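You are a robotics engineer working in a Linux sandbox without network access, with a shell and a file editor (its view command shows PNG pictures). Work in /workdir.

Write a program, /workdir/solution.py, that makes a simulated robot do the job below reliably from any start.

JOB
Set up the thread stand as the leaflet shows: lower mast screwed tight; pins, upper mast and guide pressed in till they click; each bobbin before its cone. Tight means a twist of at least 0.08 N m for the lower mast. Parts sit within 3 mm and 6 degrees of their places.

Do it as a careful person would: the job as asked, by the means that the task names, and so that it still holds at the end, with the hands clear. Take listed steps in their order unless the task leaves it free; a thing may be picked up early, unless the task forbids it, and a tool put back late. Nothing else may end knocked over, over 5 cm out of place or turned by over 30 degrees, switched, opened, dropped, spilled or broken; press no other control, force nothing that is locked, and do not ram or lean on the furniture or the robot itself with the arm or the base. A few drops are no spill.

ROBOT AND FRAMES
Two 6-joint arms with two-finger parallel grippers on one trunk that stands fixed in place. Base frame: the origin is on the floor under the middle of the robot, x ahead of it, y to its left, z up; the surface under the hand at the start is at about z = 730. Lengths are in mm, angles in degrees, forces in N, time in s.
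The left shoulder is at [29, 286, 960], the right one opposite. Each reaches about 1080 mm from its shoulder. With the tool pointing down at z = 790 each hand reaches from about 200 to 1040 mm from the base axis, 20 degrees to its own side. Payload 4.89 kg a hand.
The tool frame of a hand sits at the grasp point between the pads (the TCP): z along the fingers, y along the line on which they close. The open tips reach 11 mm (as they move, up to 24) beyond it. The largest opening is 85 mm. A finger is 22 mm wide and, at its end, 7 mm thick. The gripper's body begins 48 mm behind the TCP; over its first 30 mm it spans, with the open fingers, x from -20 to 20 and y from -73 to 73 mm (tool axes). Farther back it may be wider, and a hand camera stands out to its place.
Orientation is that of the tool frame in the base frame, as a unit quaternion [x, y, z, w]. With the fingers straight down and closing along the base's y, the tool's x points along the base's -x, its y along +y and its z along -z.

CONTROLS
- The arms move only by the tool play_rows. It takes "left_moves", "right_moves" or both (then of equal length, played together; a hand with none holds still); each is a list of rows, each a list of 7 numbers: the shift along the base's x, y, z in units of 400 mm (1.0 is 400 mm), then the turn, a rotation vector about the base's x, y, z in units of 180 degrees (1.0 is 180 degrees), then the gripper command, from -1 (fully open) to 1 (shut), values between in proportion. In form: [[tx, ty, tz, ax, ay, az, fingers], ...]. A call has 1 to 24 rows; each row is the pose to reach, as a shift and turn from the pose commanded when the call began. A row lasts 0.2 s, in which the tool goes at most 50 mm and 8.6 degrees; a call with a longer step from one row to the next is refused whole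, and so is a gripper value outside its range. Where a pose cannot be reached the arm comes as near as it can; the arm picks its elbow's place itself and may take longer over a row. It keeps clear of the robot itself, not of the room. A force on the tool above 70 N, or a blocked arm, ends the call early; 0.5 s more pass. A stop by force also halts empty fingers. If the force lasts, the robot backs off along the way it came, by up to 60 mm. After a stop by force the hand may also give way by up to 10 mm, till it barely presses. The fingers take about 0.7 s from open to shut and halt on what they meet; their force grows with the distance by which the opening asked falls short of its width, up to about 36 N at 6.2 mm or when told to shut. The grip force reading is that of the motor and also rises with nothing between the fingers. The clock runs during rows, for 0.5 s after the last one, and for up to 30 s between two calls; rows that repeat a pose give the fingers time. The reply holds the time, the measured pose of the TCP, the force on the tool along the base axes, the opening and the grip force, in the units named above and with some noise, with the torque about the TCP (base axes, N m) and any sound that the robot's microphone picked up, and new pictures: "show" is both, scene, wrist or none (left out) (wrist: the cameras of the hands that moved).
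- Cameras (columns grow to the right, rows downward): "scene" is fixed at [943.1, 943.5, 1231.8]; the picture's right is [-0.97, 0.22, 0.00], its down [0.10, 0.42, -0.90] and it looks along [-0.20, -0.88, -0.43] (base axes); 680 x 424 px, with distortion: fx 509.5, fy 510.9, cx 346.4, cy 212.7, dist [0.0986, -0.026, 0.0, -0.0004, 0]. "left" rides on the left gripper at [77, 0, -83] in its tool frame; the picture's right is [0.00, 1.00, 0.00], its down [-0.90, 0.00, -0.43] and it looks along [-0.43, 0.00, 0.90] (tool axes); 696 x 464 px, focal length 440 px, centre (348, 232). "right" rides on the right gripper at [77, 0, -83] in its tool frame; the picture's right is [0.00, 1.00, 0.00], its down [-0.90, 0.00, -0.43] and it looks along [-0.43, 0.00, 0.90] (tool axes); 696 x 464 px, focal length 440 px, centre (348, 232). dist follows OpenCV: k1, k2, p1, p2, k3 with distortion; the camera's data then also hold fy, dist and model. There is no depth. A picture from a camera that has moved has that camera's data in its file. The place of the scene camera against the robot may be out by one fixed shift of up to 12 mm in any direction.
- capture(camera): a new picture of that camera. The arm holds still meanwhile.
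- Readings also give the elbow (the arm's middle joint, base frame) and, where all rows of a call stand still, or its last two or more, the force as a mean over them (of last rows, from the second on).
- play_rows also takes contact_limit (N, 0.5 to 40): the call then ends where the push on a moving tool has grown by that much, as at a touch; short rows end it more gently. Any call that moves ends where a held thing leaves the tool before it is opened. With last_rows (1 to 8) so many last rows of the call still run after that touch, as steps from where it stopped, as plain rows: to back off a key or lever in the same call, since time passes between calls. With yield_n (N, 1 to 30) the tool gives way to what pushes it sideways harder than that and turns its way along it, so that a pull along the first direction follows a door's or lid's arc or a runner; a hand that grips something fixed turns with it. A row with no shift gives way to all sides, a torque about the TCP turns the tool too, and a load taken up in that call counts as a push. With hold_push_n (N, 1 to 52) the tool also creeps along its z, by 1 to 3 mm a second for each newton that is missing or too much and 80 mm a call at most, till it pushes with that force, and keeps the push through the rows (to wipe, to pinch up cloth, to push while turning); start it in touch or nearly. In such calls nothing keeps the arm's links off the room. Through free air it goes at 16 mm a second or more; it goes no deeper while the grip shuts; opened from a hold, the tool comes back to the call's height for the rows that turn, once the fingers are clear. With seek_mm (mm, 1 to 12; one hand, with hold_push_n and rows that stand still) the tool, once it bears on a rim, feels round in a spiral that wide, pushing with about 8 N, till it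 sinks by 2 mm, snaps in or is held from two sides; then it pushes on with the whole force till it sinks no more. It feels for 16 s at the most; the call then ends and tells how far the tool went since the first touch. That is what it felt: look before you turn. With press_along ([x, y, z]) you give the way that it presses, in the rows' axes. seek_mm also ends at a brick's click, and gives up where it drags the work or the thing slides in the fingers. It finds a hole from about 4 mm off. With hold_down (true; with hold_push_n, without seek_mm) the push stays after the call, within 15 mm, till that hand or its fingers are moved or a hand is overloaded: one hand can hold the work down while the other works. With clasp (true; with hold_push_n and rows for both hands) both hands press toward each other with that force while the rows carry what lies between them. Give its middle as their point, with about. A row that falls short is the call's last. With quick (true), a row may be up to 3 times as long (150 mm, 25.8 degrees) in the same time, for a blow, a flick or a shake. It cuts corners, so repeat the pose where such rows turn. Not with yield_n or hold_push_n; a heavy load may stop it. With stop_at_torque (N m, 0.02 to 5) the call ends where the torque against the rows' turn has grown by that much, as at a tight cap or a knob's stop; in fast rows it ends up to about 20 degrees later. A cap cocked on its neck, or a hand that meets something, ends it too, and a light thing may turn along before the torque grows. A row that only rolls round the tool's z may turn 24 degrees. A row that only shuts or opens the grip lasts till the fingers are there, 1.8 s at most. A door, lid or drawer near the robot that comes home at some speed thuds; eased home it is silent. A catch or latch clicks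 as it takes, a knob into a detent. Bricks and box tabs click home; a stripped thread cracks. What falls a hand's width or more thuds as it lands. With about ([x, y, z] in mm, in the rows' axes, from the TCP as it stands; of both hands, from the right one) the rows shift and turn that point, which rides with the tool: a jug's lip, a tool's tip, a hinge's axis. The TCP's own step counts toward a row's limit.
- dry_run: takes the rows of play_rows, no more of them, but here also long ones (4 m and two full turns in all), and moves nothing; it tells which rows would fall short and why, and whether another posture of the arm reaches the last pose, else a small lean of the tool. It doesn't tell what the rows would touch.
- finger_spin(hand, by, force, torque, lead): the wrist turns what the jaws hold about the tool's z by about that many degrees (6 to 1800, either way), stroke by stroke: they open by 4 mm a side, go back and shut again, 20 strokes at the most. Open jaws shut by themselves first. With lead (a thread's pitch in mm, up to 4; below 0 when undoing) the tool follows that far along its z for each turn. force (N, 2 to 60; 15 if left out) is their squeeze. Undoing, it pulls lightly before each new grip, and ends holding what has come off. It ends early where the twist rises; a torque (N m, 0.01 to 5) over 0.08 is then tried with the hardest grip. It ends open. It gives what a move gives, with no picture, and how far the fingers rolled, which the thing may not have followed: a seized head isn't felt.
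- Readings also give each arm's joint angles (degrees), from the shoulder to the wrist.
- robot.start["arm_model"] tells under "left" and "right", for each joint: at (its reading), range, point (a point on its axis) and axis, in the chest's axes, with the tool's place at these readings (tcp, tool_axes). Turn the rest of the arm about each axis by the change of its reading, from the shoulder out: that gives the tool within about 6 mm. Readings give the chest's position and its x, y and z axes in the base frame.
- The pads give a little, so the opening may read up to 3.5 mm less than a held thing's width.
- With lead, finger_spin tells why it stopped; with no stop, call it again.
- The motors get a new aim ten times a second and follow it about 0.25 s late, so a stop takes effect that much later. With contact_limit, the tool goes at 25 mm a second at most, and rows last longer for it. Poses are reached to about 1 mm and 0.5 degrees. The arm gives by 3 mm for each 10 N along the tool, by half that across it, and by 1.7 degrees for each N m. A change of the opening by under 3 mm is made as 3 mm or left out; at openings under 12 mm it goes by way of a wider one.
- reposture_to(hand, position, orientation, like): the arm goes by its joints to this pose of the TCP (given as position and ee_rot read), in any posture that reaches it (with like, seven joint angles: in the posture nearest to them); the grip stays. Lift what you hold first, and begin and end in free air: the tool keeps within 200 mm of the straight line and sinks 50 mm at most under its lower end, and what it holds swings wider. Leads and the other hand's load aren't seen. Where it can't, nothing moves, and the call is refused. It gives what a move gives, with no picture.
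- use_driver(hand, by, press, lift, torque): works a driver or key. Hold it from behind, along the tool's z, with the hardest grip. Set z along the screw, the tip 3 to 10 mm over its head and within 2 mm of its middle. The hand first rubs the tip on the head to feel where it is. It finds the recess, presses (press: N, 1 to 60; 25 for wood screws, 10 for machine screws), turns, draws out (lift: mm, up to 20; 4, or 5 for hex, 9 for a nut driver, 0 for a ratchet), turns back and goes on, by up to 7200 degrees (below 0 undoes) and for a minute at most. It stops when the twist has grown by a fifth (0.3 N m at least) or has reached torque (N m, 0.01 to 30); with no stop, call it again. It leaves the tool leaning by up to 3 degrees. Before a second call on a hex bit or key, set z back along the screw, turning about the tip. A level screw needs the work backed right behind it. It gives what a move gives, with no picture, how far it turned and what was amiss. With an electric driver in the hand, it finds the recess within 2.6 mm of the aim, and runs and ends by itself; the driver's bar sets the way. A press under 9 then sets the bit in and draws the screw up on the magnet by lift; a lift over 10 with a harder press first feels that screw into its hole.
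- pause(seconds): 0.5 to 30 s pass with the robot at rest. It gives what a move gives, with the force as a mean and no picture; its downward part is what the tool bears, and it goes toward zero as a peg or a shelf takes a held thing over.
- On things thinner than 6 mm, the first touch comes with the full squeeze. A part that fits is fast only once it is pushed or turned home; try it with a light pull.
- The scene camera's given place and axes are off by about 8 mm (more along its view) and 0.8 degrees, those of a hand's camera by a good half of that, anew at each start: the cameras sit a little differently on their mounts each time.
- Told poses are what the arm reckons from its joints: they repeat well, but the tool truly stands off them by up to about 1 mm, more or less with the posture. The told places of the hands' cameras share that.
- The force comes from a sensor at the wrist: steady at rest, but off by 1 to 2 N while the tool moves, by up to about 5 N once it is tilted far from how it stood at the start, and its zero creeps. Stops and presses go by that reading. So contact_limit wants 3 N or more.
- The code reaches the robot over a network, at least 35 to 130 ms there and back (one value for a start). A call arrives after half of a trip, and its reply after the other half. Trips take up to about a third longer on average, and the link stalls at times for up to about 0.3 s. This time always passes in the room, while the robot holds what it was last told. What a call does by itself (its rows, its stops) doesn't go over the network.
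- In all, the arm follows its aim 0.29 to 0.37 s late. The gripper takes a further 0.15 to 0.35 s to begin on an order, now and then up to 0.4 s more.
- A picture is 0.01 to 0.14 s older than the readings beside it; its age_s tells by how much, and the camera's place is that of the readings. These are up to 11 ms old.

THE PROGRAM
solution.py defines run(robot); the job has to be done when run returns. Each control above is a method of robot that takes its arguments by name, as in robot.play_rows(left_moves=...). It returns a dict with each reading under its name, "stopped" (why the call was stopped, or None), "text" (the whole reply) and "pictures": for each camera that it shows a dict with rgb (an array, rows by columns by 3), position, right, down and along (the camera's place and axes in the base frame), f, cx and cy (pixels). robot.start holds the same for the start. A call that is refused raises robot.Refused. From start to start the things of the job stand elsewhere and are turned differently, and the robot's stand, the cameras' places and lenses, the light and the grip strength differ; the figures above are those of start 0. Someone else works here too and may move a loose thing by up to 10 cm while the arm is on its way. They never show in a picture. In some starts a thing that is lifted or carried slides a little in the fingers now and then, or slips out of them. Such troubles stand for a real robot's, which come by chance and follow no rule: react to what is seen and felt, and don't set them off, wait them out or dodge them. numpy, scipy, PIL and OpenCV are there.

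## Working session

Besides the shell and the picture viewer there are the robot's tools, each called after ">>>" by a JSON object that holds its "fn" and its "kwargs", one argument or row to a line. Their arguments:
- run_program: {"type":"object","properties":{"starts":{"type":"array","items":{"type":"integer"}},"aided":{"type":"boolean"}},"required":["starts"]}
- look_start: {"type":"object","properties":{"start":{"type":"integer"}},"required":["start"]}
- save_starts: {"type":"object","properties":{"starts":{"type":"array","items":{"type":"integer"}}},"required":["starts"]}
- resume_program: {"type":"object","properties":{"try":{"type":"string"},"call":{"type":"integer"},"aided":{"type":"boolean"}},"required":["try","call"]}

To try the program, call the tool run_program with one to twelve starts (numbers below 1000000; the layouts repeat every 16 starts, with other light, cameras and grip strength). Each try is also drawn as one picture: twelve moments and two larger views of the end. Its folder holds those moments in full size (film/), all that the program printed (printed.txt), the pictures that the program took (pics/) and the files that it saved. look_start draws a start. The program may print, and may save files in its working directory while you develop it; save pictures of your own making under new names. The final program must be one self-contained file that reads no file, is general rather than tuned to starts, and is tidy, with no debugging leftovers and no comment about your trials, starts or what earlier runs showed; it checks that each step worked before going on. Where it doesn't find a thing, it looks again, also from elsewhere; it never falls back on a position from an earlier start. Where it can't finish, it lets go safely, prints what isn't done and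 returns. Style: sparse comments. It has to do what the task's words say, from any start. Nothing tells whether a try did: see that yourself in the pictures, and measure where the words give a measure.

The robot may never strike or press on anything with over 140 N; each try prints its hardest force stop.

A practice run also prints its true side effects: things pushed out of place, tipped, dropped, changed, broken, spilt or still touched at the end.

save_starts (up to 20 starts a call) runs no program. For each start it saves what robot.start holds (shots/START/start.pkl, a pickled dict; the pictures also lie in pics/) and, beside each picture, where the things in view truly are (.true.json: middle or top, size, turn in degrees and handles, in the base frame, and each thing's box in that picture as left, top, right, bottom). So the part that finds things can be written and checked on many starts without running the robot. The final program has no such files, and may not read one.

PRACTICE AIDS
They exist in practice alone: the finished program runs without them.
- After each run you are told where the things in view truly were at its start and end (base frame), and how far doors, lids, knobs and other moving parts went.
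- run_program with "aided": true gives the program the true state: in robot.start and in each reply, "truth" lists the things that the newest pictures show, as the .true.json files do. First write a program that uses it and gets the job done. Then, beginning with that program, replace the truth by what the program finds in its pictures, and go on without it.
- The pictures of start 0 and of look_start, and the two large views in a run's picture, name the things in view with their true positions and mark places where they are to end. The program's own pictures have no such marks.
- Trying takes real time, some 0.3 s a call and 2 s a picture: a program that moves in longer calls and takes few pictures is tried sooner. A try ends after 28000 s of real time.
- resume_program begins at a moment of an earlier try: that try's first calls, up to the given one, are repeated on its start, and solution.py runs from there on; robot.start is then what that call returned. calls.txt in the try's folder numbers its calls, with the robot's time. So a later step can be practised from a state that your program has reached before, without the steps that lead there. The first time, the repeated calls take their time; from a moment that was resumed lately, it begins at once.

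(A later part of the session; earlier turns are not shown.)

>>> {"fn": "run_program", "kwargs": {
  "starts": [109,89,91,92,94,95]
}}

```text
start 109: the program ran to its end; ended at 871 s after 374 calls; force stops 0; side effects: none; picture: runs/028_start109/film.png
truly, at the start (base frame, mm): stand base middle [725.0, 53.0, 754.0], turned -135.0 degrees; cone holder middle [836.0, 199.0, 759.0], turned -135.0 degrees; red thread cone middle [666.0, -367.0, 753.0], turned -137.0 degrees; spool cap middle [682.0, -177.0, 749.0], turned 150.0 degrees; red wound bobbin middle [735.0, -108.0, 745.0], turned 79.0 degrees; cone holder middle [744.0, 228.0, 759.0], turned -44.0 degrees; cream thread cone middle [660.0, 162.0, 786.0], turned -110.0 degrees; spool cap middle [657.0, -277.0, 749.0], turned -123.0 degrees; cream wound bobbin middle [863.0, 122.0, 745.0], turned 125.0 degrees; cone holder middle [899.0, 331.0, 759.0], turned 58.0 degrees; teal thread cone middle [919.0, 162.0, 786.0], turned -135.0 degrees; spool cap middle [524.0, 85.0, 740.0], turned 114.0 degrees; teal wound bobbin middle [824.0, -32.0, 745.0], turned -135.0 degrees; spool pin middle [1039.0, 170.0, 802.0], turned -135.0 degrees; spool pin middle [1001.0, 131.0, 802.0], turned -135.0 degrees; spool pin middle [962.0, 92.0, 802.0], turned -135.0 degrees
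truly, at the end (base frame, mm): stand base middle [725.0, 52.0, 754.0], turned -135.0 degrees; cone holder middle [725.0, 52.0, 775.0], turned -75.0 degrees; red thread cone middle [781.0, 109.0, 806.0], turned 177.0 degrees; spool cap middle [781.0, 109.0, 864.0], turned -61.0 degrees; red wound bobbin middle [744.0, 146.0, 761.0], turned 78.0 degrees; cone holder middle [669.0, -5.0, 775.0], turned 47.0 degrees; cream thread cone middle [724.0, 52.0, 806.0], turned -125.0 degrees; spool cap middle [725.0, 52.0, 864.0], turned -93.0 degrees; cream wound bobbin middle [689.0, 89.0, 761.0], turned 65.0 degrees; cone holder middle [781.0, 109.0, 775.0], turned 50.0 degrees; teal thread cone middle [669.0, -4.0, 806.0], turned -136.0 degrees; spool cap middle [670.0, -4.0, 864.0], turned 99.0 degrees; teal wound bobbin middle [632.0, 32.0, 761.0], turned -149.0 degrees; lower mast middle [764.0, 14.0, 805.0], turned -120.0 degrees; upper mast middle [764.0, 14.0, 893.0], turned -103.0 degrees; thread guide middle [743.0, 32.0, 948.0], turned -132.0 degrees
0.2 -0.2 -0. ] 0.0 grip 16.6/16.8 43N
 [v67 c245] [v68 c247] hand 0.82 0.82 [-0.3 -0.5 -0.3] 0.0   stand 0.98 [ 0.3 -0.2  0. ]  lean 0.87 [-0.  -1.6  0. ]  sunk 8.1 [0.1 0.4]  left 1.1 [0.2, 0.0, 2.2] [v69 c254] seat 0.92 [ 0.1 -0.6  0.1]  OK t 631
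plan cap right cost 0 tilt 0 tip 6.0 [v70 c257] close 0.83 [-0.4 -0.4 -0. ] 0.0 grip 16.3/16.8 43N
 [v71 c262] [v72 c264] hand 0.82 0.82 [-0.1 -0.4 -0.4] 0.0   stand 1.00 [0.  0.5 0. ]  lean 0.91 [-0.7 -0.7 -0. ]  sunk 8.4 [-0.4 -0.4]  left 0.6 [-0.5, -0.4, 2.6] [v73 c270] seat 0.86 [ 1.3 -0.   0.1]  OK t 661
plan cap right cost 0 tilt 0 tip 6.0 [v74 c272] close 0.88 [ 0.1 -0.6  0.1] 0.0 grip 16.6/16.8 43N
 [v75 c277] [v76 c279] hand 0.84 0.84 [-0.2 -0.5 -0.2] -0.1   stand 0.97 [ 0.  -0.  -0.1]  lean 0.94 [-2.1 -0.5 -0. ]  sunk 8.0 [0.6 0.3]  left 0.9 [-0.2, -0.2, 2.3] [v77 c286] seat 0.90 [-0.3  0.1  0.1]  OK t 688
plan red bobbin right cost 0 tilt 10 tip 4.5 [v78 c289] close 0.98 [-0.6 -0.7  0.1] 0.0 grip 19.8/19.5 43N
 [v79 c294] [v80 c296] hand 0.87 0.87 [-0.4 -0.5 -0.3] 0.1   stand 1.00 [ 0.5 -0.7 -0. ]  sunk 0.2 [0.3 0.3]  sunk 7.9 [-0.7  0.5]  left 1.3 [0.1, 0.1, 2.2] [v81 c304] seat 0.93 [ 0.  -0.8  0.1]  OK t 724
plan cream bobbin left cost 0 tilt 10 tip 4.5 [v82 c308] close 0.92 [-0.3 -0.3  0.4] 0.0 grip 20.5/19.5 43N
 [v83 c313] [v84 c316] hand 0.93 0.93 [-0.1  0.1 -0.3] -0.1   stand 0.95 [-0.1  1.   0.4]  sunk 7.9 [-0.4  0.8]  left 0.3 [1.7, -0.3, 0.9] [v85 c322] seat 0.88 [-0.4 -0.3  0. ]  OK t 764
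plan teal bobbin left cost 0 tilt 10 tip 4.5 [v86 c324] close 0.93 [-0.5  0.2  0.3] 0.0 grip 20.5/19.5 42N
 [v87 c329] [v88 c331] hand 0.91 0.91 [-0.3  0.1 -0.4] -0.2   stand 0.97 [0.1 0.1 0.1]  sunk 1.6 [-0.3 -0.4]  sunk 7.5 [-0.8  0.7]  left 0.1 [0.7, -0.1, 0.6] [v89 c339] seat 0.94 [ 0.4 -0.8  0.1]  OK t 797
plan upper mast left cost 0 tilt 10 tip 80.2 [v90 c341] close 0.88 [ 0.   0.2 -0. ] 0.1 grip 9.9/10.0 43N
 [v91 c346] [v92 c348] hand 0.85 0.85 [-0.1  0.1 -0.2] 0.1   stand 0.97 [-0.4  0.4 -0. ]  sunk 7.9 [ 0.1 -0.5]  left 11.1 [1.5, -0.5, 0.1]  push left -1.6 True [-1.4, 1.5, 22.2] [v93 c355] seat 0.75 [ 0.8 -0.4  0. ]  OK t 827
plan guide left cost 0 tilt 10 tip 5.1 [v94 c358] close 0.74 [-0.2  0.1 -0.1] 0.1 grip 15.7/16.0 42N
 [v95 c363] [v96 c366] hand 0.38 0.69 [0.8 0.7 1.2] 1.7 SLID  stand 0.99 [-0.1 -0.2 -0. ]  lean 0.83 [-0.8 -0.1  0. ]  sunk 7.5 [0.6 0.2]  left 4.5 [1.0, 0.2, -0.3]  push left -2.2 True [-1.2, 1.4, 23.6] [v97 c373] seat 0.85 [ 0.5 -0.5 -0.1]  OK t 865
real 1277 s, cpu 99 s

start 89: the program ran to its end; ended at 798 s after 337 calls; force stops 0; side effects: none; picture: runs/028_start89/film.png
truly, at the start (base frame, mm): stand base middle [744.0, 86.0, 754.0], turned -134.0 degrees; cone holder middle [852.0, 251.0, 759.0], turned -46.0 degrees; red thread cone middle [589.0, -27.0, 786.0], turned -82.0 degrees; spool cap middle [665.0, 191.0, 749.0], turned -156.0 degrees; red wound bobbin middle [886.0, 47.0, 745.0], turned -134.0 degrees; cone holder middle [801.0, 344.0, 759.0], turned -179.0 degrees; cream thread cone middle [721.0, 251.0, 786.0], turned -157.0 degrees; spool cap middle [648.0, -65.0, 749.0], turned 19.0 degrees; cream wound bobbin middle [764.0, -81.0, 745.0], turned 149.0 degrees; cone holder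 middle [1019.0, 337.0, 759.0], turned 163.0 degrees; teal thread cone middle [915.0, 200.0, 786.0], turned -146.0 degrees; spool cap middle [629.0, 145.0, 749.0], turned -107.0 degrees; teal wound bobbin middle [845.0, 4.0, 745.0], turned -134.0 degrees; spool pin middle [1056.0, 210.0, 802.0], turned -134.0 degrees; spool pin middle [1018.0, 170.0, 802.0], turned -134.0 degrees; spool pin middle [980.0, 131.0, 802.0], turned -134.0 degrees
truly, at the end (base frame, mm): stand base middle [745.0, 86.0, 754.0], turned -134.0 degrees; cone holder middle [689.0, 29.0, 775.0], turned 13.0 degrees; red thread cone middle [801.0, 144.0, 806.0], turned -71.0 degrees; spool cap middle [801.0, 144.0, 864.0], turned -156.0 degrees; red wound bobbin middle [762.0, 180.0, 761.0], turned 154.0 degrees; cone holder middle [800.0, 144.0, 775.0], turned -179.0 degrees; cream thread cone middle [745.0, 86.0, 806.0], turned -113.0 degrees; spool cap middle [746.0, 86.0, 864.0], turned 34.0 degrees; cream wound bobbin middle [707.0, 122.0, 761.0], turned 133.0 degrees; cone holder middle [745.0, 86.0, 775.0], turned 118.0 degrees; teal thread cone middle [690.0, 29.0, 806.0], turned -146.0 degrees; spool cap middle [690.0, 29.0, 864.0], turned -123.0 degrees; teal wound bobbin middle [652.0, 65.0, 761.0], turned -148.0 degrees; lower mast middle [784.0, 49.0, 805.0], turned -116.0 degrees; upper mast middle [784.0, 49.0, 893.0], turned -104.0 degrees; thread guide middle [762.0, 66.0, 948.0], turned -129.0 degrees
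.8 43N
 [v56 c210] [v57 c212] hand 0.77 0.77 [-0.5 -0.5 -0.1] -0.1   stand 0.99 [-0.  -0.4 -0.1]  lean 0.87 [0.3 0.1 0. ]  sunk 7.8 [0.  0.7]  left 0.2 [0.2, 0.2, 0.9] [v58 c218] seat 0.85 [-1.2 -0.3 -0. ]  OK t 546
plan cap left cost 0 tilt 0 tip 6.0 [v59 c220] close 0.80 [-0.5 -0.2  0.2] 0.0 grip 16.8/16.8 43N
 [v60 c225] [v61 c227] hand 0.75 0.75 [-0.3 -0.5 -0.1] -0.1   stand 0.99 [ 0. -0. -0.]  lean 0.81 [ 0.9 -1.5 -0. ]  sunk 7.6 [-0.1 -0.5]  left 0.2 [-0.4, 0.4, 1.5] [v62 c234] seat 0.89 [-1.1 -0.   0. ]  OK t 576
plan cap left cost 0 tilt 0 tip 6.0 [v63 c236] close 0.85 [-0.4  0.2  0. ] 0.0 grip 16.8/16.8 43N
 [v64 c241] [v65 c243] hand 0.87 0.87 [-0.4 -0.5 -0.2] -0.1   stand 0.99 [ 0.2  0.3 -0.1]  lean 0.83 [-1.4  2.3  0. ]  sunk 8.1 [0.4 0.6]  left -0.1 [0.5, 0.2, 1.4] [v66 c250] seat 0.84 [-1.2 -0.1  0.1]  OK t 605
plan red bobbin left cost 0 tilt 20 tip 6.5 [v67 c253] close 0.92 [-0.3 -0.2  0. ] 0.0 grip 19.5/19.5 42N
 [v68 c258] [v69 c261] hand 0.78 0.78 [-0.6 -0.5 -0.5] 0.1   stand 0.99 [-0.2 -0.6  0.1]  sunk 8.1 [ 0.9 -0.4]  left -0.5 [1.0, -1.0, 2.7] [v70 c267] seat 0.85 [-0.4 -0.9  0.1]  OK t 642
plan cream bobbin left cost 0 tilt 20 tip 6.5 [v71 c269] close 0.83 [-0.7 -0.3  0.3] 0.0 grip 20.5/19.5 43N
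 [v72 c274] [v73 c276] hand 0.84 0.84 [ 0.  -0.5 -0.2] -0.2   stand 0.98 [0.  0.6 0.2]  sunk 1.8 [-0.  -0.5]  sunk 7.8 [-0.2  0.4]  left -0.1 [0.9, -1.6, 2.6] [v74 c284] seat 0.81 [-0.1 -0.8  0. ]  OK t 677
plan teal bobbin left cost 0 tilt 10 tip 4.5 [v75 c286] close 0.83 [-0.2 -0.4  0.1] 0.0 grip 20.5/19.5 42N
 [v76 c291] [v77 c293] hand 0.81 0.81 [ 0.  -0.4 -0.2] -0.2   stand 0.98 [-0.1 -0.2  0.2]  sunk 7.9 [-0.2  0.4]  left -0.4 [-0.3, -0.4, 1.5] [v78 c299] seat 0.87 [-0.4 -0.1  0.1]  OK t 708
plan upper mast left cost 0 tilt 10 tip 80.2 [v79 c301] close 0.83 [-0.5 -0.  -0.1] 0.0 grip 10.0/10.0 43N
 [v80 c306] [v81 c308] hand 0.79 0.79 [-0.1 -0.4 -0. ] -0.0   stand 1.00 [-0.   0.5 -0. ]  sunk 7.7 [-0.1 -0. ]  left 11.3 [0.7, -0.4, 0.3]  push left -0.1 True [-3.5, 0.2, 2.1] [v82 c314] seat 0.75 [ 0.2 -1.2  0. ]  OK t 739
plan guide left cost 0 tilt 10 tip 5.1 [v83 c318] close 0.68 [-0.  -0.7 -0. ] 0.0 grip 15.5/16.0 43N
 [v84 c323] [v85 c326] hand 0.39 0.39 [-0.  -0.3 -0.4] -0.1   stand 0.91 [-0.3 -0.4 -0. ]  lean 0.80 [-0.8  0.1  0. ]  sunk 9.1 [-0.3  0.1]  left 2.9 [0.1, -0.3, 0.8]  push left -0.6 True [-3.5, 0.7, 3.3] [v86 c332] seat 0.73 [ 0.4 -0.8 -0.1] [v87 c334] [v88 c336] seat 0.75 [-0.2 -0.9 -0.3]  OK t 790
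real 1321 s, cpu 101 s

start 91: the program ran to its end; ended at 827 s after 344 calls; force stops 0; side effects: none; picture: runs/028_start91/film.png
truly, at the start (base frame, mm): stand base middle [425.0, 550.0, 754.0], turned -90.0 degrees; cone holder middle [407.0, 721.0, 759.0], turned -15.0 degrees; red thread cone middle [579.0, 349.0, 786.0], turned -98.0 degrees; spool cap middle [366.0, 350.0, 749.0], turned -119.0 degrees; red wound bobbin middle [523.0, 712.0, 745.0], turned 105.0 degrees; cone holder middle [456.0, 947.0, 759.0], turned 113.0 degrees; cream thread cone middle [672.0, 838.0, 777.0], turned -159.0 degrees; spool cap middle [435.0, 336.0, 749.0], turned 18.0 degrees; cream wound bobbin middle [590.0, 467.0, 745.0], turned 40.0 degrees; cone holder middle [303.0, 832.0, 759.0], turned -122.0 degrees; teal thread cone middle [485.0, 765.0, 786.0], turned -90.0 degrees; spool cap middle [274.0, 624.0, 745.0], turned 115.0 degrees; teal wound bobbin middle [524.0, 465.0, 745.0], turned 172.0 degrees; spool pin middle [565.0, 855.0, 802.0], turned -90.0 degrees; spool pin middle [565.0, 800.0, 802.0], turned -90.0 degrees; spool pin middle [565.0, 745.0, 802.0], turned -90.0 degrees
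truly, at the end (base frame, mm): stand base middle [425.0, 550.0, 754.0], turned -90.0 degrees; cone holder middle [425.0, 630.0, 775.0], turned -16.0 degrees; red thread cone middle [425.0, 630.0, 806.0], turned -53.0 degrees; spool cap middle [426.0, 549.0, 864.0], turned -89.0 degrees; red wound bobbin middle [373.0, 630.0, 761.0], turned 105.0 degrees; cone holder middle [425.0, 470.0, 775.0], turned -98.0 degrees; cream thread cone middle [425.0, 550.0, 806.0], turned -115.0 degrees; spool cap middle [424.0, 630.0, 864.0], turned 63.0 degrees; cream wound bobbin middle [373.0, 550.0, 761.0], turned 25.0 degrees; cone holder middle [426.0, 550.0, 775.0], turned -136.0 degrees; teal thread cone middle [425.0, 470.0, 806.0], turned -120.0 degrees; spool cap middle [424.0, 469.0, 864.0], turned 42.0 degrees; teal wound bobbin middle [374.0, 470.0, 761.0], turned 156.0 degrees; lower mast middle [479.0, 550.0, 805.0], turned -57.0 degrees; upper mast middle [479.0, 550.0, 893.0], turned -45.0 degrees; thread guide middle [452.0, 550.0, 948.0], turned -90.0 degrees
0.4 -0.3 -0.4] -0.1   stand 0.90 [-0.  -0.1  0. ]  lean 0.94 [-0.   1.5 -0. ]  sunk 7.4 [-0.   0.3]  left 0.0 [0.8, -0.3, 0.4] [v58 c221] seat 0.83 [-0.6 -1.   0. ]  OK t 572
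plan cap left cost 0 tilt 10 tip 6.1 [v59 c224] close 0.90 [ 0.3  0.6 -0.3] 0.0 grip 16.8/16.8 44N
 [v60 c229] [v61 c231] hand 0.79 0.79 [-0.1 -0.1 -0.3] 0.0   stand 0.94 [ 0.2 -0.1  0.1]  lean 0.87 [ 1.7  2.  -0. ]  sunk 8.0 [-0.5 -0.2]  left 0.5 [0.3, -1.0, 0.6] [v62 c238] seat 0.92 [-0.4  0.5  0. ]  OK t 605
plan cap left cost 0 tilt 20 tip 6.4 [v63 c240] close 0.89 [-0.   0.5  0.7] 0.6 grip 16.3/16.8 44N
 [v64 c245] [v65 c247] hand 0.75 0.75 [-0.1 -0.1 -0.2] -0.2   stand 0.92 [-0.2  0.5 -0. ]  lean 0.88 [ 1.8  0.9 -0. ]  sunk 8.2 [-0.1 -0. ]  left 1.0 [-0.1, -0.2, 0.6] [v66 c254] seat 0.85 [ 0.4 -1.   0.1]  OK t 634
plan red bobbin left cost 0 tilt 10 tip 4.5 [v67 c257] close 0.97 [-0.3  0.2 -0. ] 0.0 grip 20.4/19.5 44N
 [v68 c262] [v69 c264] hand 0.80 0.80 [-0.1 -0.3 -0.5] -0.2   stand 0.88 [ 0.2 -0.4 -0. ]  sunk 7.6 [0.3 0.3]  left 0.2 [-0.1, -0.2, 1.2] [v70 c270] seat 0.91 [-0.   0.1  0. ]  OK t 668
plan cream bobbin left cost 0 tilt 10 tip 4.5 [v71 c272] close 0.93 [-0.2  0.2  0.1] 0.0 grip 19.6/19.5 44N
 [v72 c277] [v73 c279] hand 0.90 0.90 [ 0.1 -0.3 -0.2] -0.2   stand 0.80 [-0.1  0.2  0. ]  sunk 2.2 [0.3 0.1]  sunk 1.8 [0.2 0.2]  sunk 7.6 [ 0.  -0.4]  left 0.3 [0.0, -0.5, 1.1] [v74 c289] seat 0.89 [ 0.2 -0.2  0.1]  OK t 707
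plan teal bobbin left cost 0 tilt 0 tip 2.5 [v75 c292] close 0.94 [0.  0.5 0.1] 0.0 grip 20.4/19.5 44N
 [v76 c297] [v77 c299] hand 0.91 0.91 [-0.  -0.3 -0.3] -0.1   stand 0.73 [-0.2  0.2  0. ]  sunk 8.2 [-0.2 -0.3]  left 0.2 [-0.4, -0.8, 0.2] [v78 c305] seat 0.91 [-0.   0.3  0. ]  OK t 744
plan upper mast left cost 0 tilt 0 tip 80.0 [v79 c308] close 0.89 [ 0.1  0.4 -0.2] 0.0 grip 10.0/10.0 44N
 [v80 c313] [v81 c315] hand 0.83 0.83 [ 0.  -0.4 -0.3] 0.0   stand 0.99 [-0.2 -0.5 -0.1]  sunk 8.0 [0.1 0.3]  left 11.0 [0.2, -1.3, -0.2]  push left -0.7 True [-1.3, -0.9, 1.6] [v82 c321] seat 0.83 [-0.8  0.1  0. ]  OK t 778
plan guide left cost 0 tilt 0 tip 5.0 [v83 c325] close 0.73 [0.3 0.4 0. ] 0.0 grip 15.6/16.0 44N
 [v84 c330] [v85 c332] hand 0.80 0.80 [-0.1 -0.3 -0.2] 0.2   stand 0.00 [0. 0. 0.] [v86 c334]  stand 0.94 [-0.1  0.1 -0. ] [v87 c336] hand 0.78 0.78 [-0. -0.  0.] 0.0   lean 0.78 [0.6 0.6 0. ]  sunk 7.9 [0.4 0.4]  left 4.1 [0.0, -1.4, -0.1]  push left -6.1 True [-0.7, -3.6, 26.1] [v88 c343] seat 0.83 [-0.4  0.3 -0.1]  OK t 820
real 1243 s, cpu 91 s

start 92: the program ran to its end; ended at 845 s after 339 calls; force stops 0; side effects: none; picture: runs/028_start92/film.png
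truly, at the start (base frame, mm): stand base middle [461.0, 519.0, 754.0], turned -90.0 degrees; cone holder middle [435.0, 700.0, 759.0], turned -90.0 degrees; red thread cone middle [612.0, 124.0, 786.0], turned -150.0 degrees; spool cap middle [660.0, 211.0, 747.0], turned 99.0 degrees; red wound bobbin middle [591.0, 589.0, 745.0], turned -90.0 degrees; cone holder middle [428.0, 880.0, 759.0], turned -74.0 degrees; cream thread cone middle [355.0, 829.0, 786.0], turned -96.0 degrees; spool cap middle [365.0, 363.0, 749.0], turned -144.0 degrees; cream wound bobbin middle [578.0, 423.0, 745.0], turned -18.0 degrees; cone holder middle [540.0, 797.0, 759.0], turned -180.0 degrees; teal thread cone middle [509.0, 707.0, 786.0], turned 169.0 degrees; spool cap middle [335.0, 498.0, 749.0], turned 149.0 degrees; teal wound bobbin middle [619.0, 380.0, 745.0], turned 120.0 degrees; spool pin middle [600.0, 824.0, 802.0], turned -90.0 degrees; spool pin middle [600.0, 769.0, 802.0], turned -90.0 degrees; spool pin middle [600.0, 714.0, 802.0], turned -90.0 degrees
truly, at the end (base frame, mm): stand base middle [461.0, 519.0, 754.0], turned -90.0 degrees; cone holder middle [461.0, 519.0, 775.0], turned -74.0 degrees; red thread cone middle [461.0, 599.0, 806.0], turned -90.0 degrees; spool cap middle [460.0, 599.0, 864.0], turned 146.0 degrees; red wound bobbin middle [409.0, 599.0, 761.0], turned -30.0 degrees; cone holder middle [462.0, 439.0, 775.0], turned 61.0 degrees; cream thread cone middle [460.0, 519.0, 806.0], turned -65.0 degrees; spool cap middle [460.0, 519.0, 864.0], turned -129.0 degrees; cream wound bobbin middle [409.0, 519.0, 761.0], turned -20.0 degrees; cone holder middle [460.0, 599.0, 775.0], turned -179.0 degrees; teal thread cone middle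 [461.0, 440.0, 806.0], turned 139.0 degrees; spool cap middle [462.0, 438.0, 864.0], turned 133.0 degrees; teal wound bobbin middle [409.0, 438.0, 761.0], turned 15.0 degrees; lower mast middle [515.0, 519.0, 805.0], turned -60.0 degrees; upper mast middle [515.0, 519.0, 893.0], turned -54.0 degrees; thread guide middle [488.0, 519.0, 948.0], turned -90.0 degrees
 10 tip 6.1 [v55 c211] close 0.88 [0.6 0.1 0.2] 2.0 grip 16.8/16.8 32N
 [v56 c216] [v57 c218] hand 0.74 0.74 [-0.4 -0.2  0.1] 0.0   stand 0.96 [ 0.3 -0.2 -0. ]  lean 0.89 [-1.3  2.2 -0.1]  sunk 7.9 [-0.2  0.8]  left 0.9 [0.2, 0.7, 1.4] [v58 c225] seat 0.87 [-1.1 -0.1  0. ]  OK t 592
plan cap left cost 0 tilt 0 tip 6.0 [v59 c227] close 0.87 [-0.3  0.4 -0.2] 0.0 grip 16.8/16.8 33N
 [v60 c232] [v61 c234] hand 0.78 0.78 [-0.2 -0.2 -0.1] 0.0   stand 1.00 [-0.2 -0.2  0.1]  lean 0.74 [-0.8  0.3 -0. ]  sunk 8.3 [-0.6  0.1]  left 0.6 [0.3, 0.5, 1.0] [v62 c240] seat 0.83 [-0.4 -1.9  0. ]  OK t 622
plan cap left cost 0 tilt -10 tip 6.1 [v63 c242] close 0.89 [ 0.3 -0.  -0.1] 0.0 grip 16.8/16.8 33N
 [v64 c247] [v65 c249] hand 0.77 0.77 [-0.3 -0.1 -0.2] -0.1   stand 0.99 [0.1 0.3 0. ]  lean 0.89 [0.3 0.2 0. ]  sunk 8.3 [-0.1 -0.4]  left 0.4 [0.9, 0.1, 0.8] [v66 c255] seat 0.89 [0.5 0.2 0. ]  OK t 654
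plan red bobbin left cost 0 tilt 10 tip 4.5 [v67 c257] close 0.92 [-0.1 -0.3  0.1] 0.0 grip 20.4/19.5 33N
 [v68 c262] [v69 c264] hand 0.90 0.90 [ 0.  -0.1 -0.3] -0.2   stand 0.91 [ 0.6 -0.4  0.1]  sunk 7.9 [-0.1  0.6]  left 0.3 [0.9, -0.1, 0.3] [v70 c270] seat 0.94 [-1.  -0.5  0.1]  OK t 686
plan cream bobbin left cost 0 tilt 10 tip 4.5 [v71 c272] close 0.88 [-0.1 -0.3  0.1] 0.0 grip 20.0/19.5 33N
 [v72 c277] [v73 c279] hand 0.84 0.84 [-0.3 -0.1 -0.4] -0.1   stand 0.99 [-0.   0.3  0.1]  sunk 1.0 [0.6 0.4]  sunk 8.1 [-0.7  0.2]  left 0.5 [0.5, 0.1, 0.8] [v74 c287] seat 0.88 [-0.5 -0.4  0.1]  OK t 721
plan teal bobbin left cost 0 tilt 0 tip 2.5 [v75 c290] close 0.93 [-0.4 -0.1  0.1] 0.0 grip 20.4/19.5 34N
 [v76 c295] [v77 c298] hand 0.81 0.81 [-0.2 -0.1 -0.3] -0.1   stand 0.87 [-0.5  0.2  0. ]  sunk 8.5 [-0.5  0. ]  left 0.3 [0.1, 0.0, 0.6] [v78 c304] seat 0.83 [0.5 0.1 0. ]  OK t 763
plan upper mast left cost 0 tilt 0 tip 80.0 [v79 c307] close 0.87 [ 0.  -0.2  0. ] 0.0 grip 10.0/10.0 33N
 [v80 c312] [v81 c314] hand 0.78 0.78 [ 0.1 -0.1 -0.1] 0.1   stand 0.99 [-0.1 -0.4 -0.1]  sunk 8.3 [ 0.2 -0.7]  left 10.7 [0.7, 0.5, 0.6]  push left -6.5 True [-1.6, -1.3, 19.7] [v82 c321] seat 0.80 [-0.5  0.2 -0. ]  OK t 799
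plan guide left cost 0 tilt 0 tip 5.0 [v83 c324] close 0.76 [-0.1  0.2  0.2] 0.1 grip 16.0/16.0 32N
 [v84 c329] [v85 c332] hand 0.81 0.81 [-0.  -0.2 -0.3] 0.1   stand 0.98 [ 0.1  0.1 -0. ]  lean 0.80 [0.2 0.1 0. ]  sunk 8.2 [-0.2  0.2]  left 3.8 [0.2, 0.3, 0.4]  push left -0.7 True [-0.5, -0.3, 2.4] [v86 c338] seat 0.75 [ 0.3  0.1 -0.1]  OK t 838
real 1317 s, cpu 109 s

start 94: the program ran to its end; ended at 1737 s after 660 calls; force stops 0; side effects: none; picture: runs/028_start94/film.png
truly, at the start (base frame, mm): stand base middle [425.0, 550.0, 754.0], turned -90.0 degrees; cone holder middle [400.0, 732.0, 759.0], turned -90.0 degrees; red thread cone middle [299.0, 526.0, 786.0], turned -126.0 degrees; spool cap middle [593.0, 336.0, 749.0], turned -29.0 degrees; red wound bobbin middle [555.0, 620.0, 745.0], turned -90.0 degrees; cone holder middle [355.0, 903.0, 759.0], turned -99.0 degrees; cream thread cone middle [650.0, 818.0, 777.0], turned 140.0 degrees; spool cap middle [338.0, 380.0, 749.0], turned -21.0 degrees; cream wound bobbin middle [537.0, 455.0, 745.0], turned 140.0 degrees; cone holder middle [548.0, 947.0, 759.0], turned -127.0 degrees; teal thread cone middle [485.0, 765.0, 786.0], turned -90.0 degrees; spool cap middle [475.0, 158.0, 749.0], turned -93.0 degrees; teal wound bobbin middle [555.0, 560.0, 745.0], turned -90.0 degrees; spool pin middle [565.0, 855.0, 802.0], turned -90.0 degrees; spool pin middle [565.0, 800.0, 802.0], turned -90.0 degrees; spool pin middle [565.0, 745.0, 802.0], turned -90.0 degrees
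truly, at the end (base frame, mm): stand base middle [425.0, 550.0, 754.0], turned -90.0 degrees; cone holder middle [425.0, 550.0, 775.0], turned -105.0 degrees; red thread cone middle [426.0, 629.0, 806.0], turned -142.0 degrees; spool cap middle [425.0, 630.0, 864.0], turned 16.0 degrees; red wound bobbin middle [373.0, 630.0, 761.0], turned -55.0 degrees; cone holder middle [425.0, 470.0, 775.0], turned 50.0 degrees; cream thread cone middle [425.0, 551.0, 806.0], turned -180.0 degrees; spool cap middle [426.0, 470.0, 864.0], turned -22.0 degrees; cream wound bobbin middle [373.0, 550.0, 761.0], turned -50.0 degrees; cone holder middle [425.0, 630.0, 775.0], turned -127.0 degrees; teal thread cone middle [426.0, 471.0, 806.0], turned -120.0 degrees; spool cap middle [424.0, 550.0, 864.0], turned -34.0 degrees; teal wound bobbin middle [373.0, 470.0, 761.0], turned 119.0 degrees; lower mast middle [479.0, 550.0, 805.0], turned -57.0 degrees; upper mast middle [479.0, 550.0, 893.0], turned -44.0 degrees; thread guide middle [342.0, 247.0, 748.0], turned -89.0 degrees
uide left cost 0 tilt 0 tip 5.0 [v87 c364] close 0.53 [0.2 0.1 0.4] 0.0guide: it is not where it was
 [v88 c366] [v89 c368] [v90 c370] [v91 c372] [v92 c374] [v93 c376] [v94 c378] [v95 c380] [v96 c382] [v97 c384] [v98 c386]  spot guide 0.67 [ 303. -114.    6.] 0
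plan guide left cost 0 tilt 0 tip 5.0 [v99 c388] close 0.53 [-2.9  3.5  0. ] 0.0guide: it is not where it was
 [v100 c390] [v101 c392] [v102 c394] [v103 c396] [v104 c398] [v105 c400] [v106 c402] [v107 c404] [v108 c406] [v109 c408] [v110 c410] [v111 c412] [v112 c414] [v113 c416] [v114 c418] [v115 c420] [v116 c422] [v117 c424] [v118 c426]  spot guide 0.59 [ 303. -157.    5.] 0
plan guide left cost 0 tilt 10 tip 5.1 [v119 c428] close 0.46 [-2.8  3.8  0.1] 0.0guide: it is not where it was
 [v120 c431] [v121 c433] [v122 c435] [v123 c437] [v124 c439] [v125 c441] [v126 c443] [v127 c445] [v128 c447] [v129 c449] [v130 c451] [v131 c453] [v132 c455] [v133 c457] [v134 c459] [v135 c461] [v136 c463] [v137 c465] [v138 c467]  spot guide 0.58 [ 303. -114.    6.] 0
plan guide left cost 0 tilt 0 tip 5.0 [v139 c469] close 0.50 [-0.1 -0.2 -0. ] 0.0guide: it is not where it was
 [v140 c471] [v141 c473] [v142 c475] [v143 c477] [v144 c479] [v145 c481] [v146 c483] [v147 c485] [v148 c487] [v149 c489] [v150 c491] [v151 c493] [v152 c495] [v153 c497] [v154 c499] [v155 c501] [v156 c503] [v157 c505] [v158 c507]guide: it is nowhere in sight
 [v159 c509] [v160 c511] [v161 c513] [v162 c515] [v163 c517] [v164 c519] [v165 c521] [v166 c523] [v167 c525] [v168 c527] [v169 c529] [v170 c531] [v171 c533] [v172 c535] [v173 c537] [v174 c539] [v175 c541] [v176 c543] [v177 c545]guide: it is nowhere in sight
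 [v178 c547] [v179 c549] [v180 c551] [v181 c553] [v182 c555] [v183 c557] [v184 c559] [v185 c561] [v186 c563] [v187 c565] [v188 c567] [v189 c569] [v190 c571] [v191 c573] [v192 c575] [v193 c577] [v194 c579] [v195 c581] [v196 c583]guide: it is nowhere in sight
 [v197 c585] [v198 c587] [v199 c589] [v200 c591] [v201 c593] [v202 c595] [v203 c597] [v204 c599] [v205 c601] [v206 c603] [v207 c605] [v208 c607] [v209 c609] [v210 c611] [v211 c613] [v212 c615] [v213 c617] [v214 c619] [v215 c621]guide: it is nowhere in sight
 [v216 c623] [v217 c625] [v218 c627] [v219 c629] [v220 c631] [v221 c633] [v222 c635] [v223 c637] [v224 c639] [v225 c641] [v226 c643] [v227 c645] [v228 c647] [v229 c649] [v230 c651] [v231 c653] [v232 c655] [v233 c657] [v234 c659]guide: it is nowhere in sight
Stopped: the guide could not be fitted. Not done: guide
real 2224 s, cpu 555 s

start 95: the program ran to its end; ended at 906 s after 389 calls; force stops 0; side effects: none; picture: runs/028_start95/film.png
truly, at the start (base frame, mm): stand base middle [425.0, 550.0, 754.0], turned -90.0 degrees; cone holder middle [400.0, 732.0, 759.0], turned -90.0 degrees; red thread cone middle [510.0, 358.0, 786.0], turned -134.0 degrees; spool cap middle [303.0, 354.0, 749.0], turned -85.0 degrees; red wound bobbin middle [588.0, 711.0, 745.0], turned 178.0 degrees; cone holder middle [700.0, 819.0, 750.0], turned 116.0 degrees; cream thread cone middle [597.0, 912.0, 786.0], turned -69.0 degrees; spool cap middle [613.0, 308.0, 749.0], turned -175.0 degrees; cream wound bobbin middle [592.0, 466.0, 745.0], turned 103.0 degrees; cone holder middle [293.0, 836.0, 759.0], turned 106.0 degrees; teal thread cone middle [511.0, 741.0, 786.0], turned 36.0 degrees; spool cap middle [263.0, 641.0, 740.0], turned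 -138.0 degrees; teal wound bobbin middle [555.0, 560.0, 745.0], turned -90.0 degrees; spool pin middle [565.0, 855.0, 802.0], turned -90.0 degrees; spool pin middle [565.0, 800.0, 802.0], turned -90.0 degrees; spool pin middle [565.0, 745.0, 802.0], turned -90.0 degrees
truly, at the end (base frame, mm): stand base middle [425.0, 550.0, 754.0], turned -90.0 degrees; cone holder middle [425.0, 470.0, 775.0], turned 60.0 degrees; red thread cone middle [425.0, 630.0, 806.0], turned -89.0 degrees; spool cap middle [425.0, 470.0, 864.0], turned -85.0 degrees; red wound bobbin middle [373.0, 630.0, 761.0], turned -167.0 degrees; cone holder middle [425.0, 630.0, 775.0], turned 131.0 degrees; cream thread cone middle [425.0, 550.0, 806.0], turned -25.0 degrees; spool cap middle [425.0, 630.0, 864.0], turned -131.0 degrees; cream wound bobbin middle [373.0, 550.0, 761.0], turned 91.0 degrees; cone holder middle [425.0, 550.0, 775.0], turned 90.0 degrees; teal thread cone middle [425.0, 470.0, 806.0], turned 22.0 degrees; spool cap middle [425.0, 550.0, 864.0], turned -168.0 degrees; teal wound bobbin middle [372.0, 470.0, 761.0], turned 119.0 degrees; lower mast middle [479.0, 550.0, 805.0], turned -60.0 degrees; upper mast middle [479.0, 550.0, 893.0], turned -45.0 degrees; thread guide middle [452.0, 549.0, 948.0], turned -90.0 degrees
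nd 0.93 [0.  0.3 0.1]  lean 0.85 [1.3 1.  0. ]  sunk 7.6 [-0.5  0.2]  left 0.8 [0.5, 0.5, 1.2] [v70 c256] seat 0.77 [-0.7  0.3 -0.1]  OK t 646
plan cap left cost 0 tilt 10 tip 6.1 [v71 c258] close 0.81 [-0.4 -0.  -0.1] 0.0 grip 16.8/16.8 45N
 [v72 c263] [v73 c265] hand 0.71 0.71 [-0.6  0.3 -0.2] -0.1   stand 0.99 [0.  0.2 0. ]  lean 0.77 [ 1.8 -0.2 -0. ]  sunk 7.4 [0.4 0.3]  left 0.4 [-0.5, 0.4, 1.5] [v74 c272] seat 0.80 [-0.4  1.3  0. ]  OK t 674
plan red bobbin left cost 0 tilt 10 tip 4.5 [v75 c275] close 0.88 [0.4 0.1 0. ] 0.0 grip 20.4/19.5 45N
 [v76 c280] [v77 c282] hand 0.83 0.83 [-0.2  0.2 -0.3] -0.2   stand 0.92 [ 0.4 -0.5  0.1]  sunk 7.8 [-0.2 -0.2]  left 0.2 [0.6, -0.4, 0.9] [v78 c288] seat 0.84 [-0.5 -0.1  0.1]  OK t 709
plan cream bobbin left cost 0 tilt 10 tip 4.5 [v79 c290] close 0.84 [-0.4  0.4 -0.1] 0.0 grip 19.9/19.5 45N
 [v80 c295] [v81 c297] hand 0.77 0.77 [ 0.   0.1 -0.2] -0.0   stand 0.92 [-0.1  0.1  0.2]  sunk 0.9 [0.  0.2]  sunk 0.4 [0.  0.7]  sunk 1.0 [-0.1 -0.3]  sunk -0.3 [1.4 0.3]  sunk 0.8 [-1.1  0.6]  sunk -0.7 [ 1.4 -1.8]  sunk -0.2 [-0.   1.3]  sunk 0.9 [-1.2 -0.5]  sunk -0.5 [ 1.9 -0.5]  sunk -0.8 [-1.6  2.2]  sunk -0.8 [ 0.5 -2.4]  sunk -0.6 [1.9 0.6]  sunk -0.6 [-2.9  0.2]  sunk -0.5 [ 2.1 -2.1]  sunk 0.3 [-0.4  1.2]  sunk 0.4 [-0.9 -1.1]cream bobbin: it doesn't go in
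 [v82 c332] hand 0.85 0.85 [-0.   0.1 -0.2] 0.0   stand 0.94 [-0.3  0.3  0.1]  sunk 8.4 [0.1 0.4]  left 0.5 [-0.2, -0.5, 0.1] [v83 c338] seat 0.72 [-0.2  0.4  0.1]  OK t 791
plan teal bobbin left cost 0 tilt 0 tip 2.5 [v84 c340] close 0.86 [-0.4  0.3 -0.2] 0.0 grip 20.4/19.5 45N
 [v85 c345] [v86 c348] hand 0.84 0.84 [ 0.   0.2 -0.2] -0.2   stand 0.99 [ 0.  -0.3  0. ]  sunk 7.6 [-0.4 -0.1]  left 0.2 [0.1, -0.1, 0.7] [v87 c354] seat 0.82 [-0.  -0.2  0. ]  OK t 828
plan upper mast left cost 0 tilt 0 tip 80.0 [v88 c357] close 0.80 [ 0.1  0.  -0.1] 0.0 grip 10.1/10.0 45N
 [v89 c362] [v90 c364] hand 0.70 0.70 [-0.4  0.2 -0.3] -0.1   stand 0.90 [-0.5  0.4 -0.1]  sunk 7.8 [-0.2 -0.2]  left 11.2 [0.5, -0.2, -0.4]  push left -3.9 True [-1.3, -2.9, 22.7] [v91 c371] seat 0.71 [-0.8  0.4  0. ]  OK t 864
plan guide left cost 0 tilt 0 tip 5.0 [v92 c374] close 0.61 [-0.1 -0.6 -0.1] 0.0 grip 16.0/16.0 44N
 [v93 c379] [v94 c381] hand 0.72 0.72 [ 0.3 -0.1  0.1] -0.2   stand 0.91 [ 0.3 -0.  -0.1]  lean 0.74 [0.4 0.8 0. ]  sunk 8.0 [ 0.2 -0.3]  left 4.0 [-0.2, -0.2, 0.2]  push left -2.2 True [-0.3, -0.2, 0.9] [v95 c387] seat 0.69 [-0.9  0.8 -0.2]  OK t 898
real 1350 s, cpu 129 s
```

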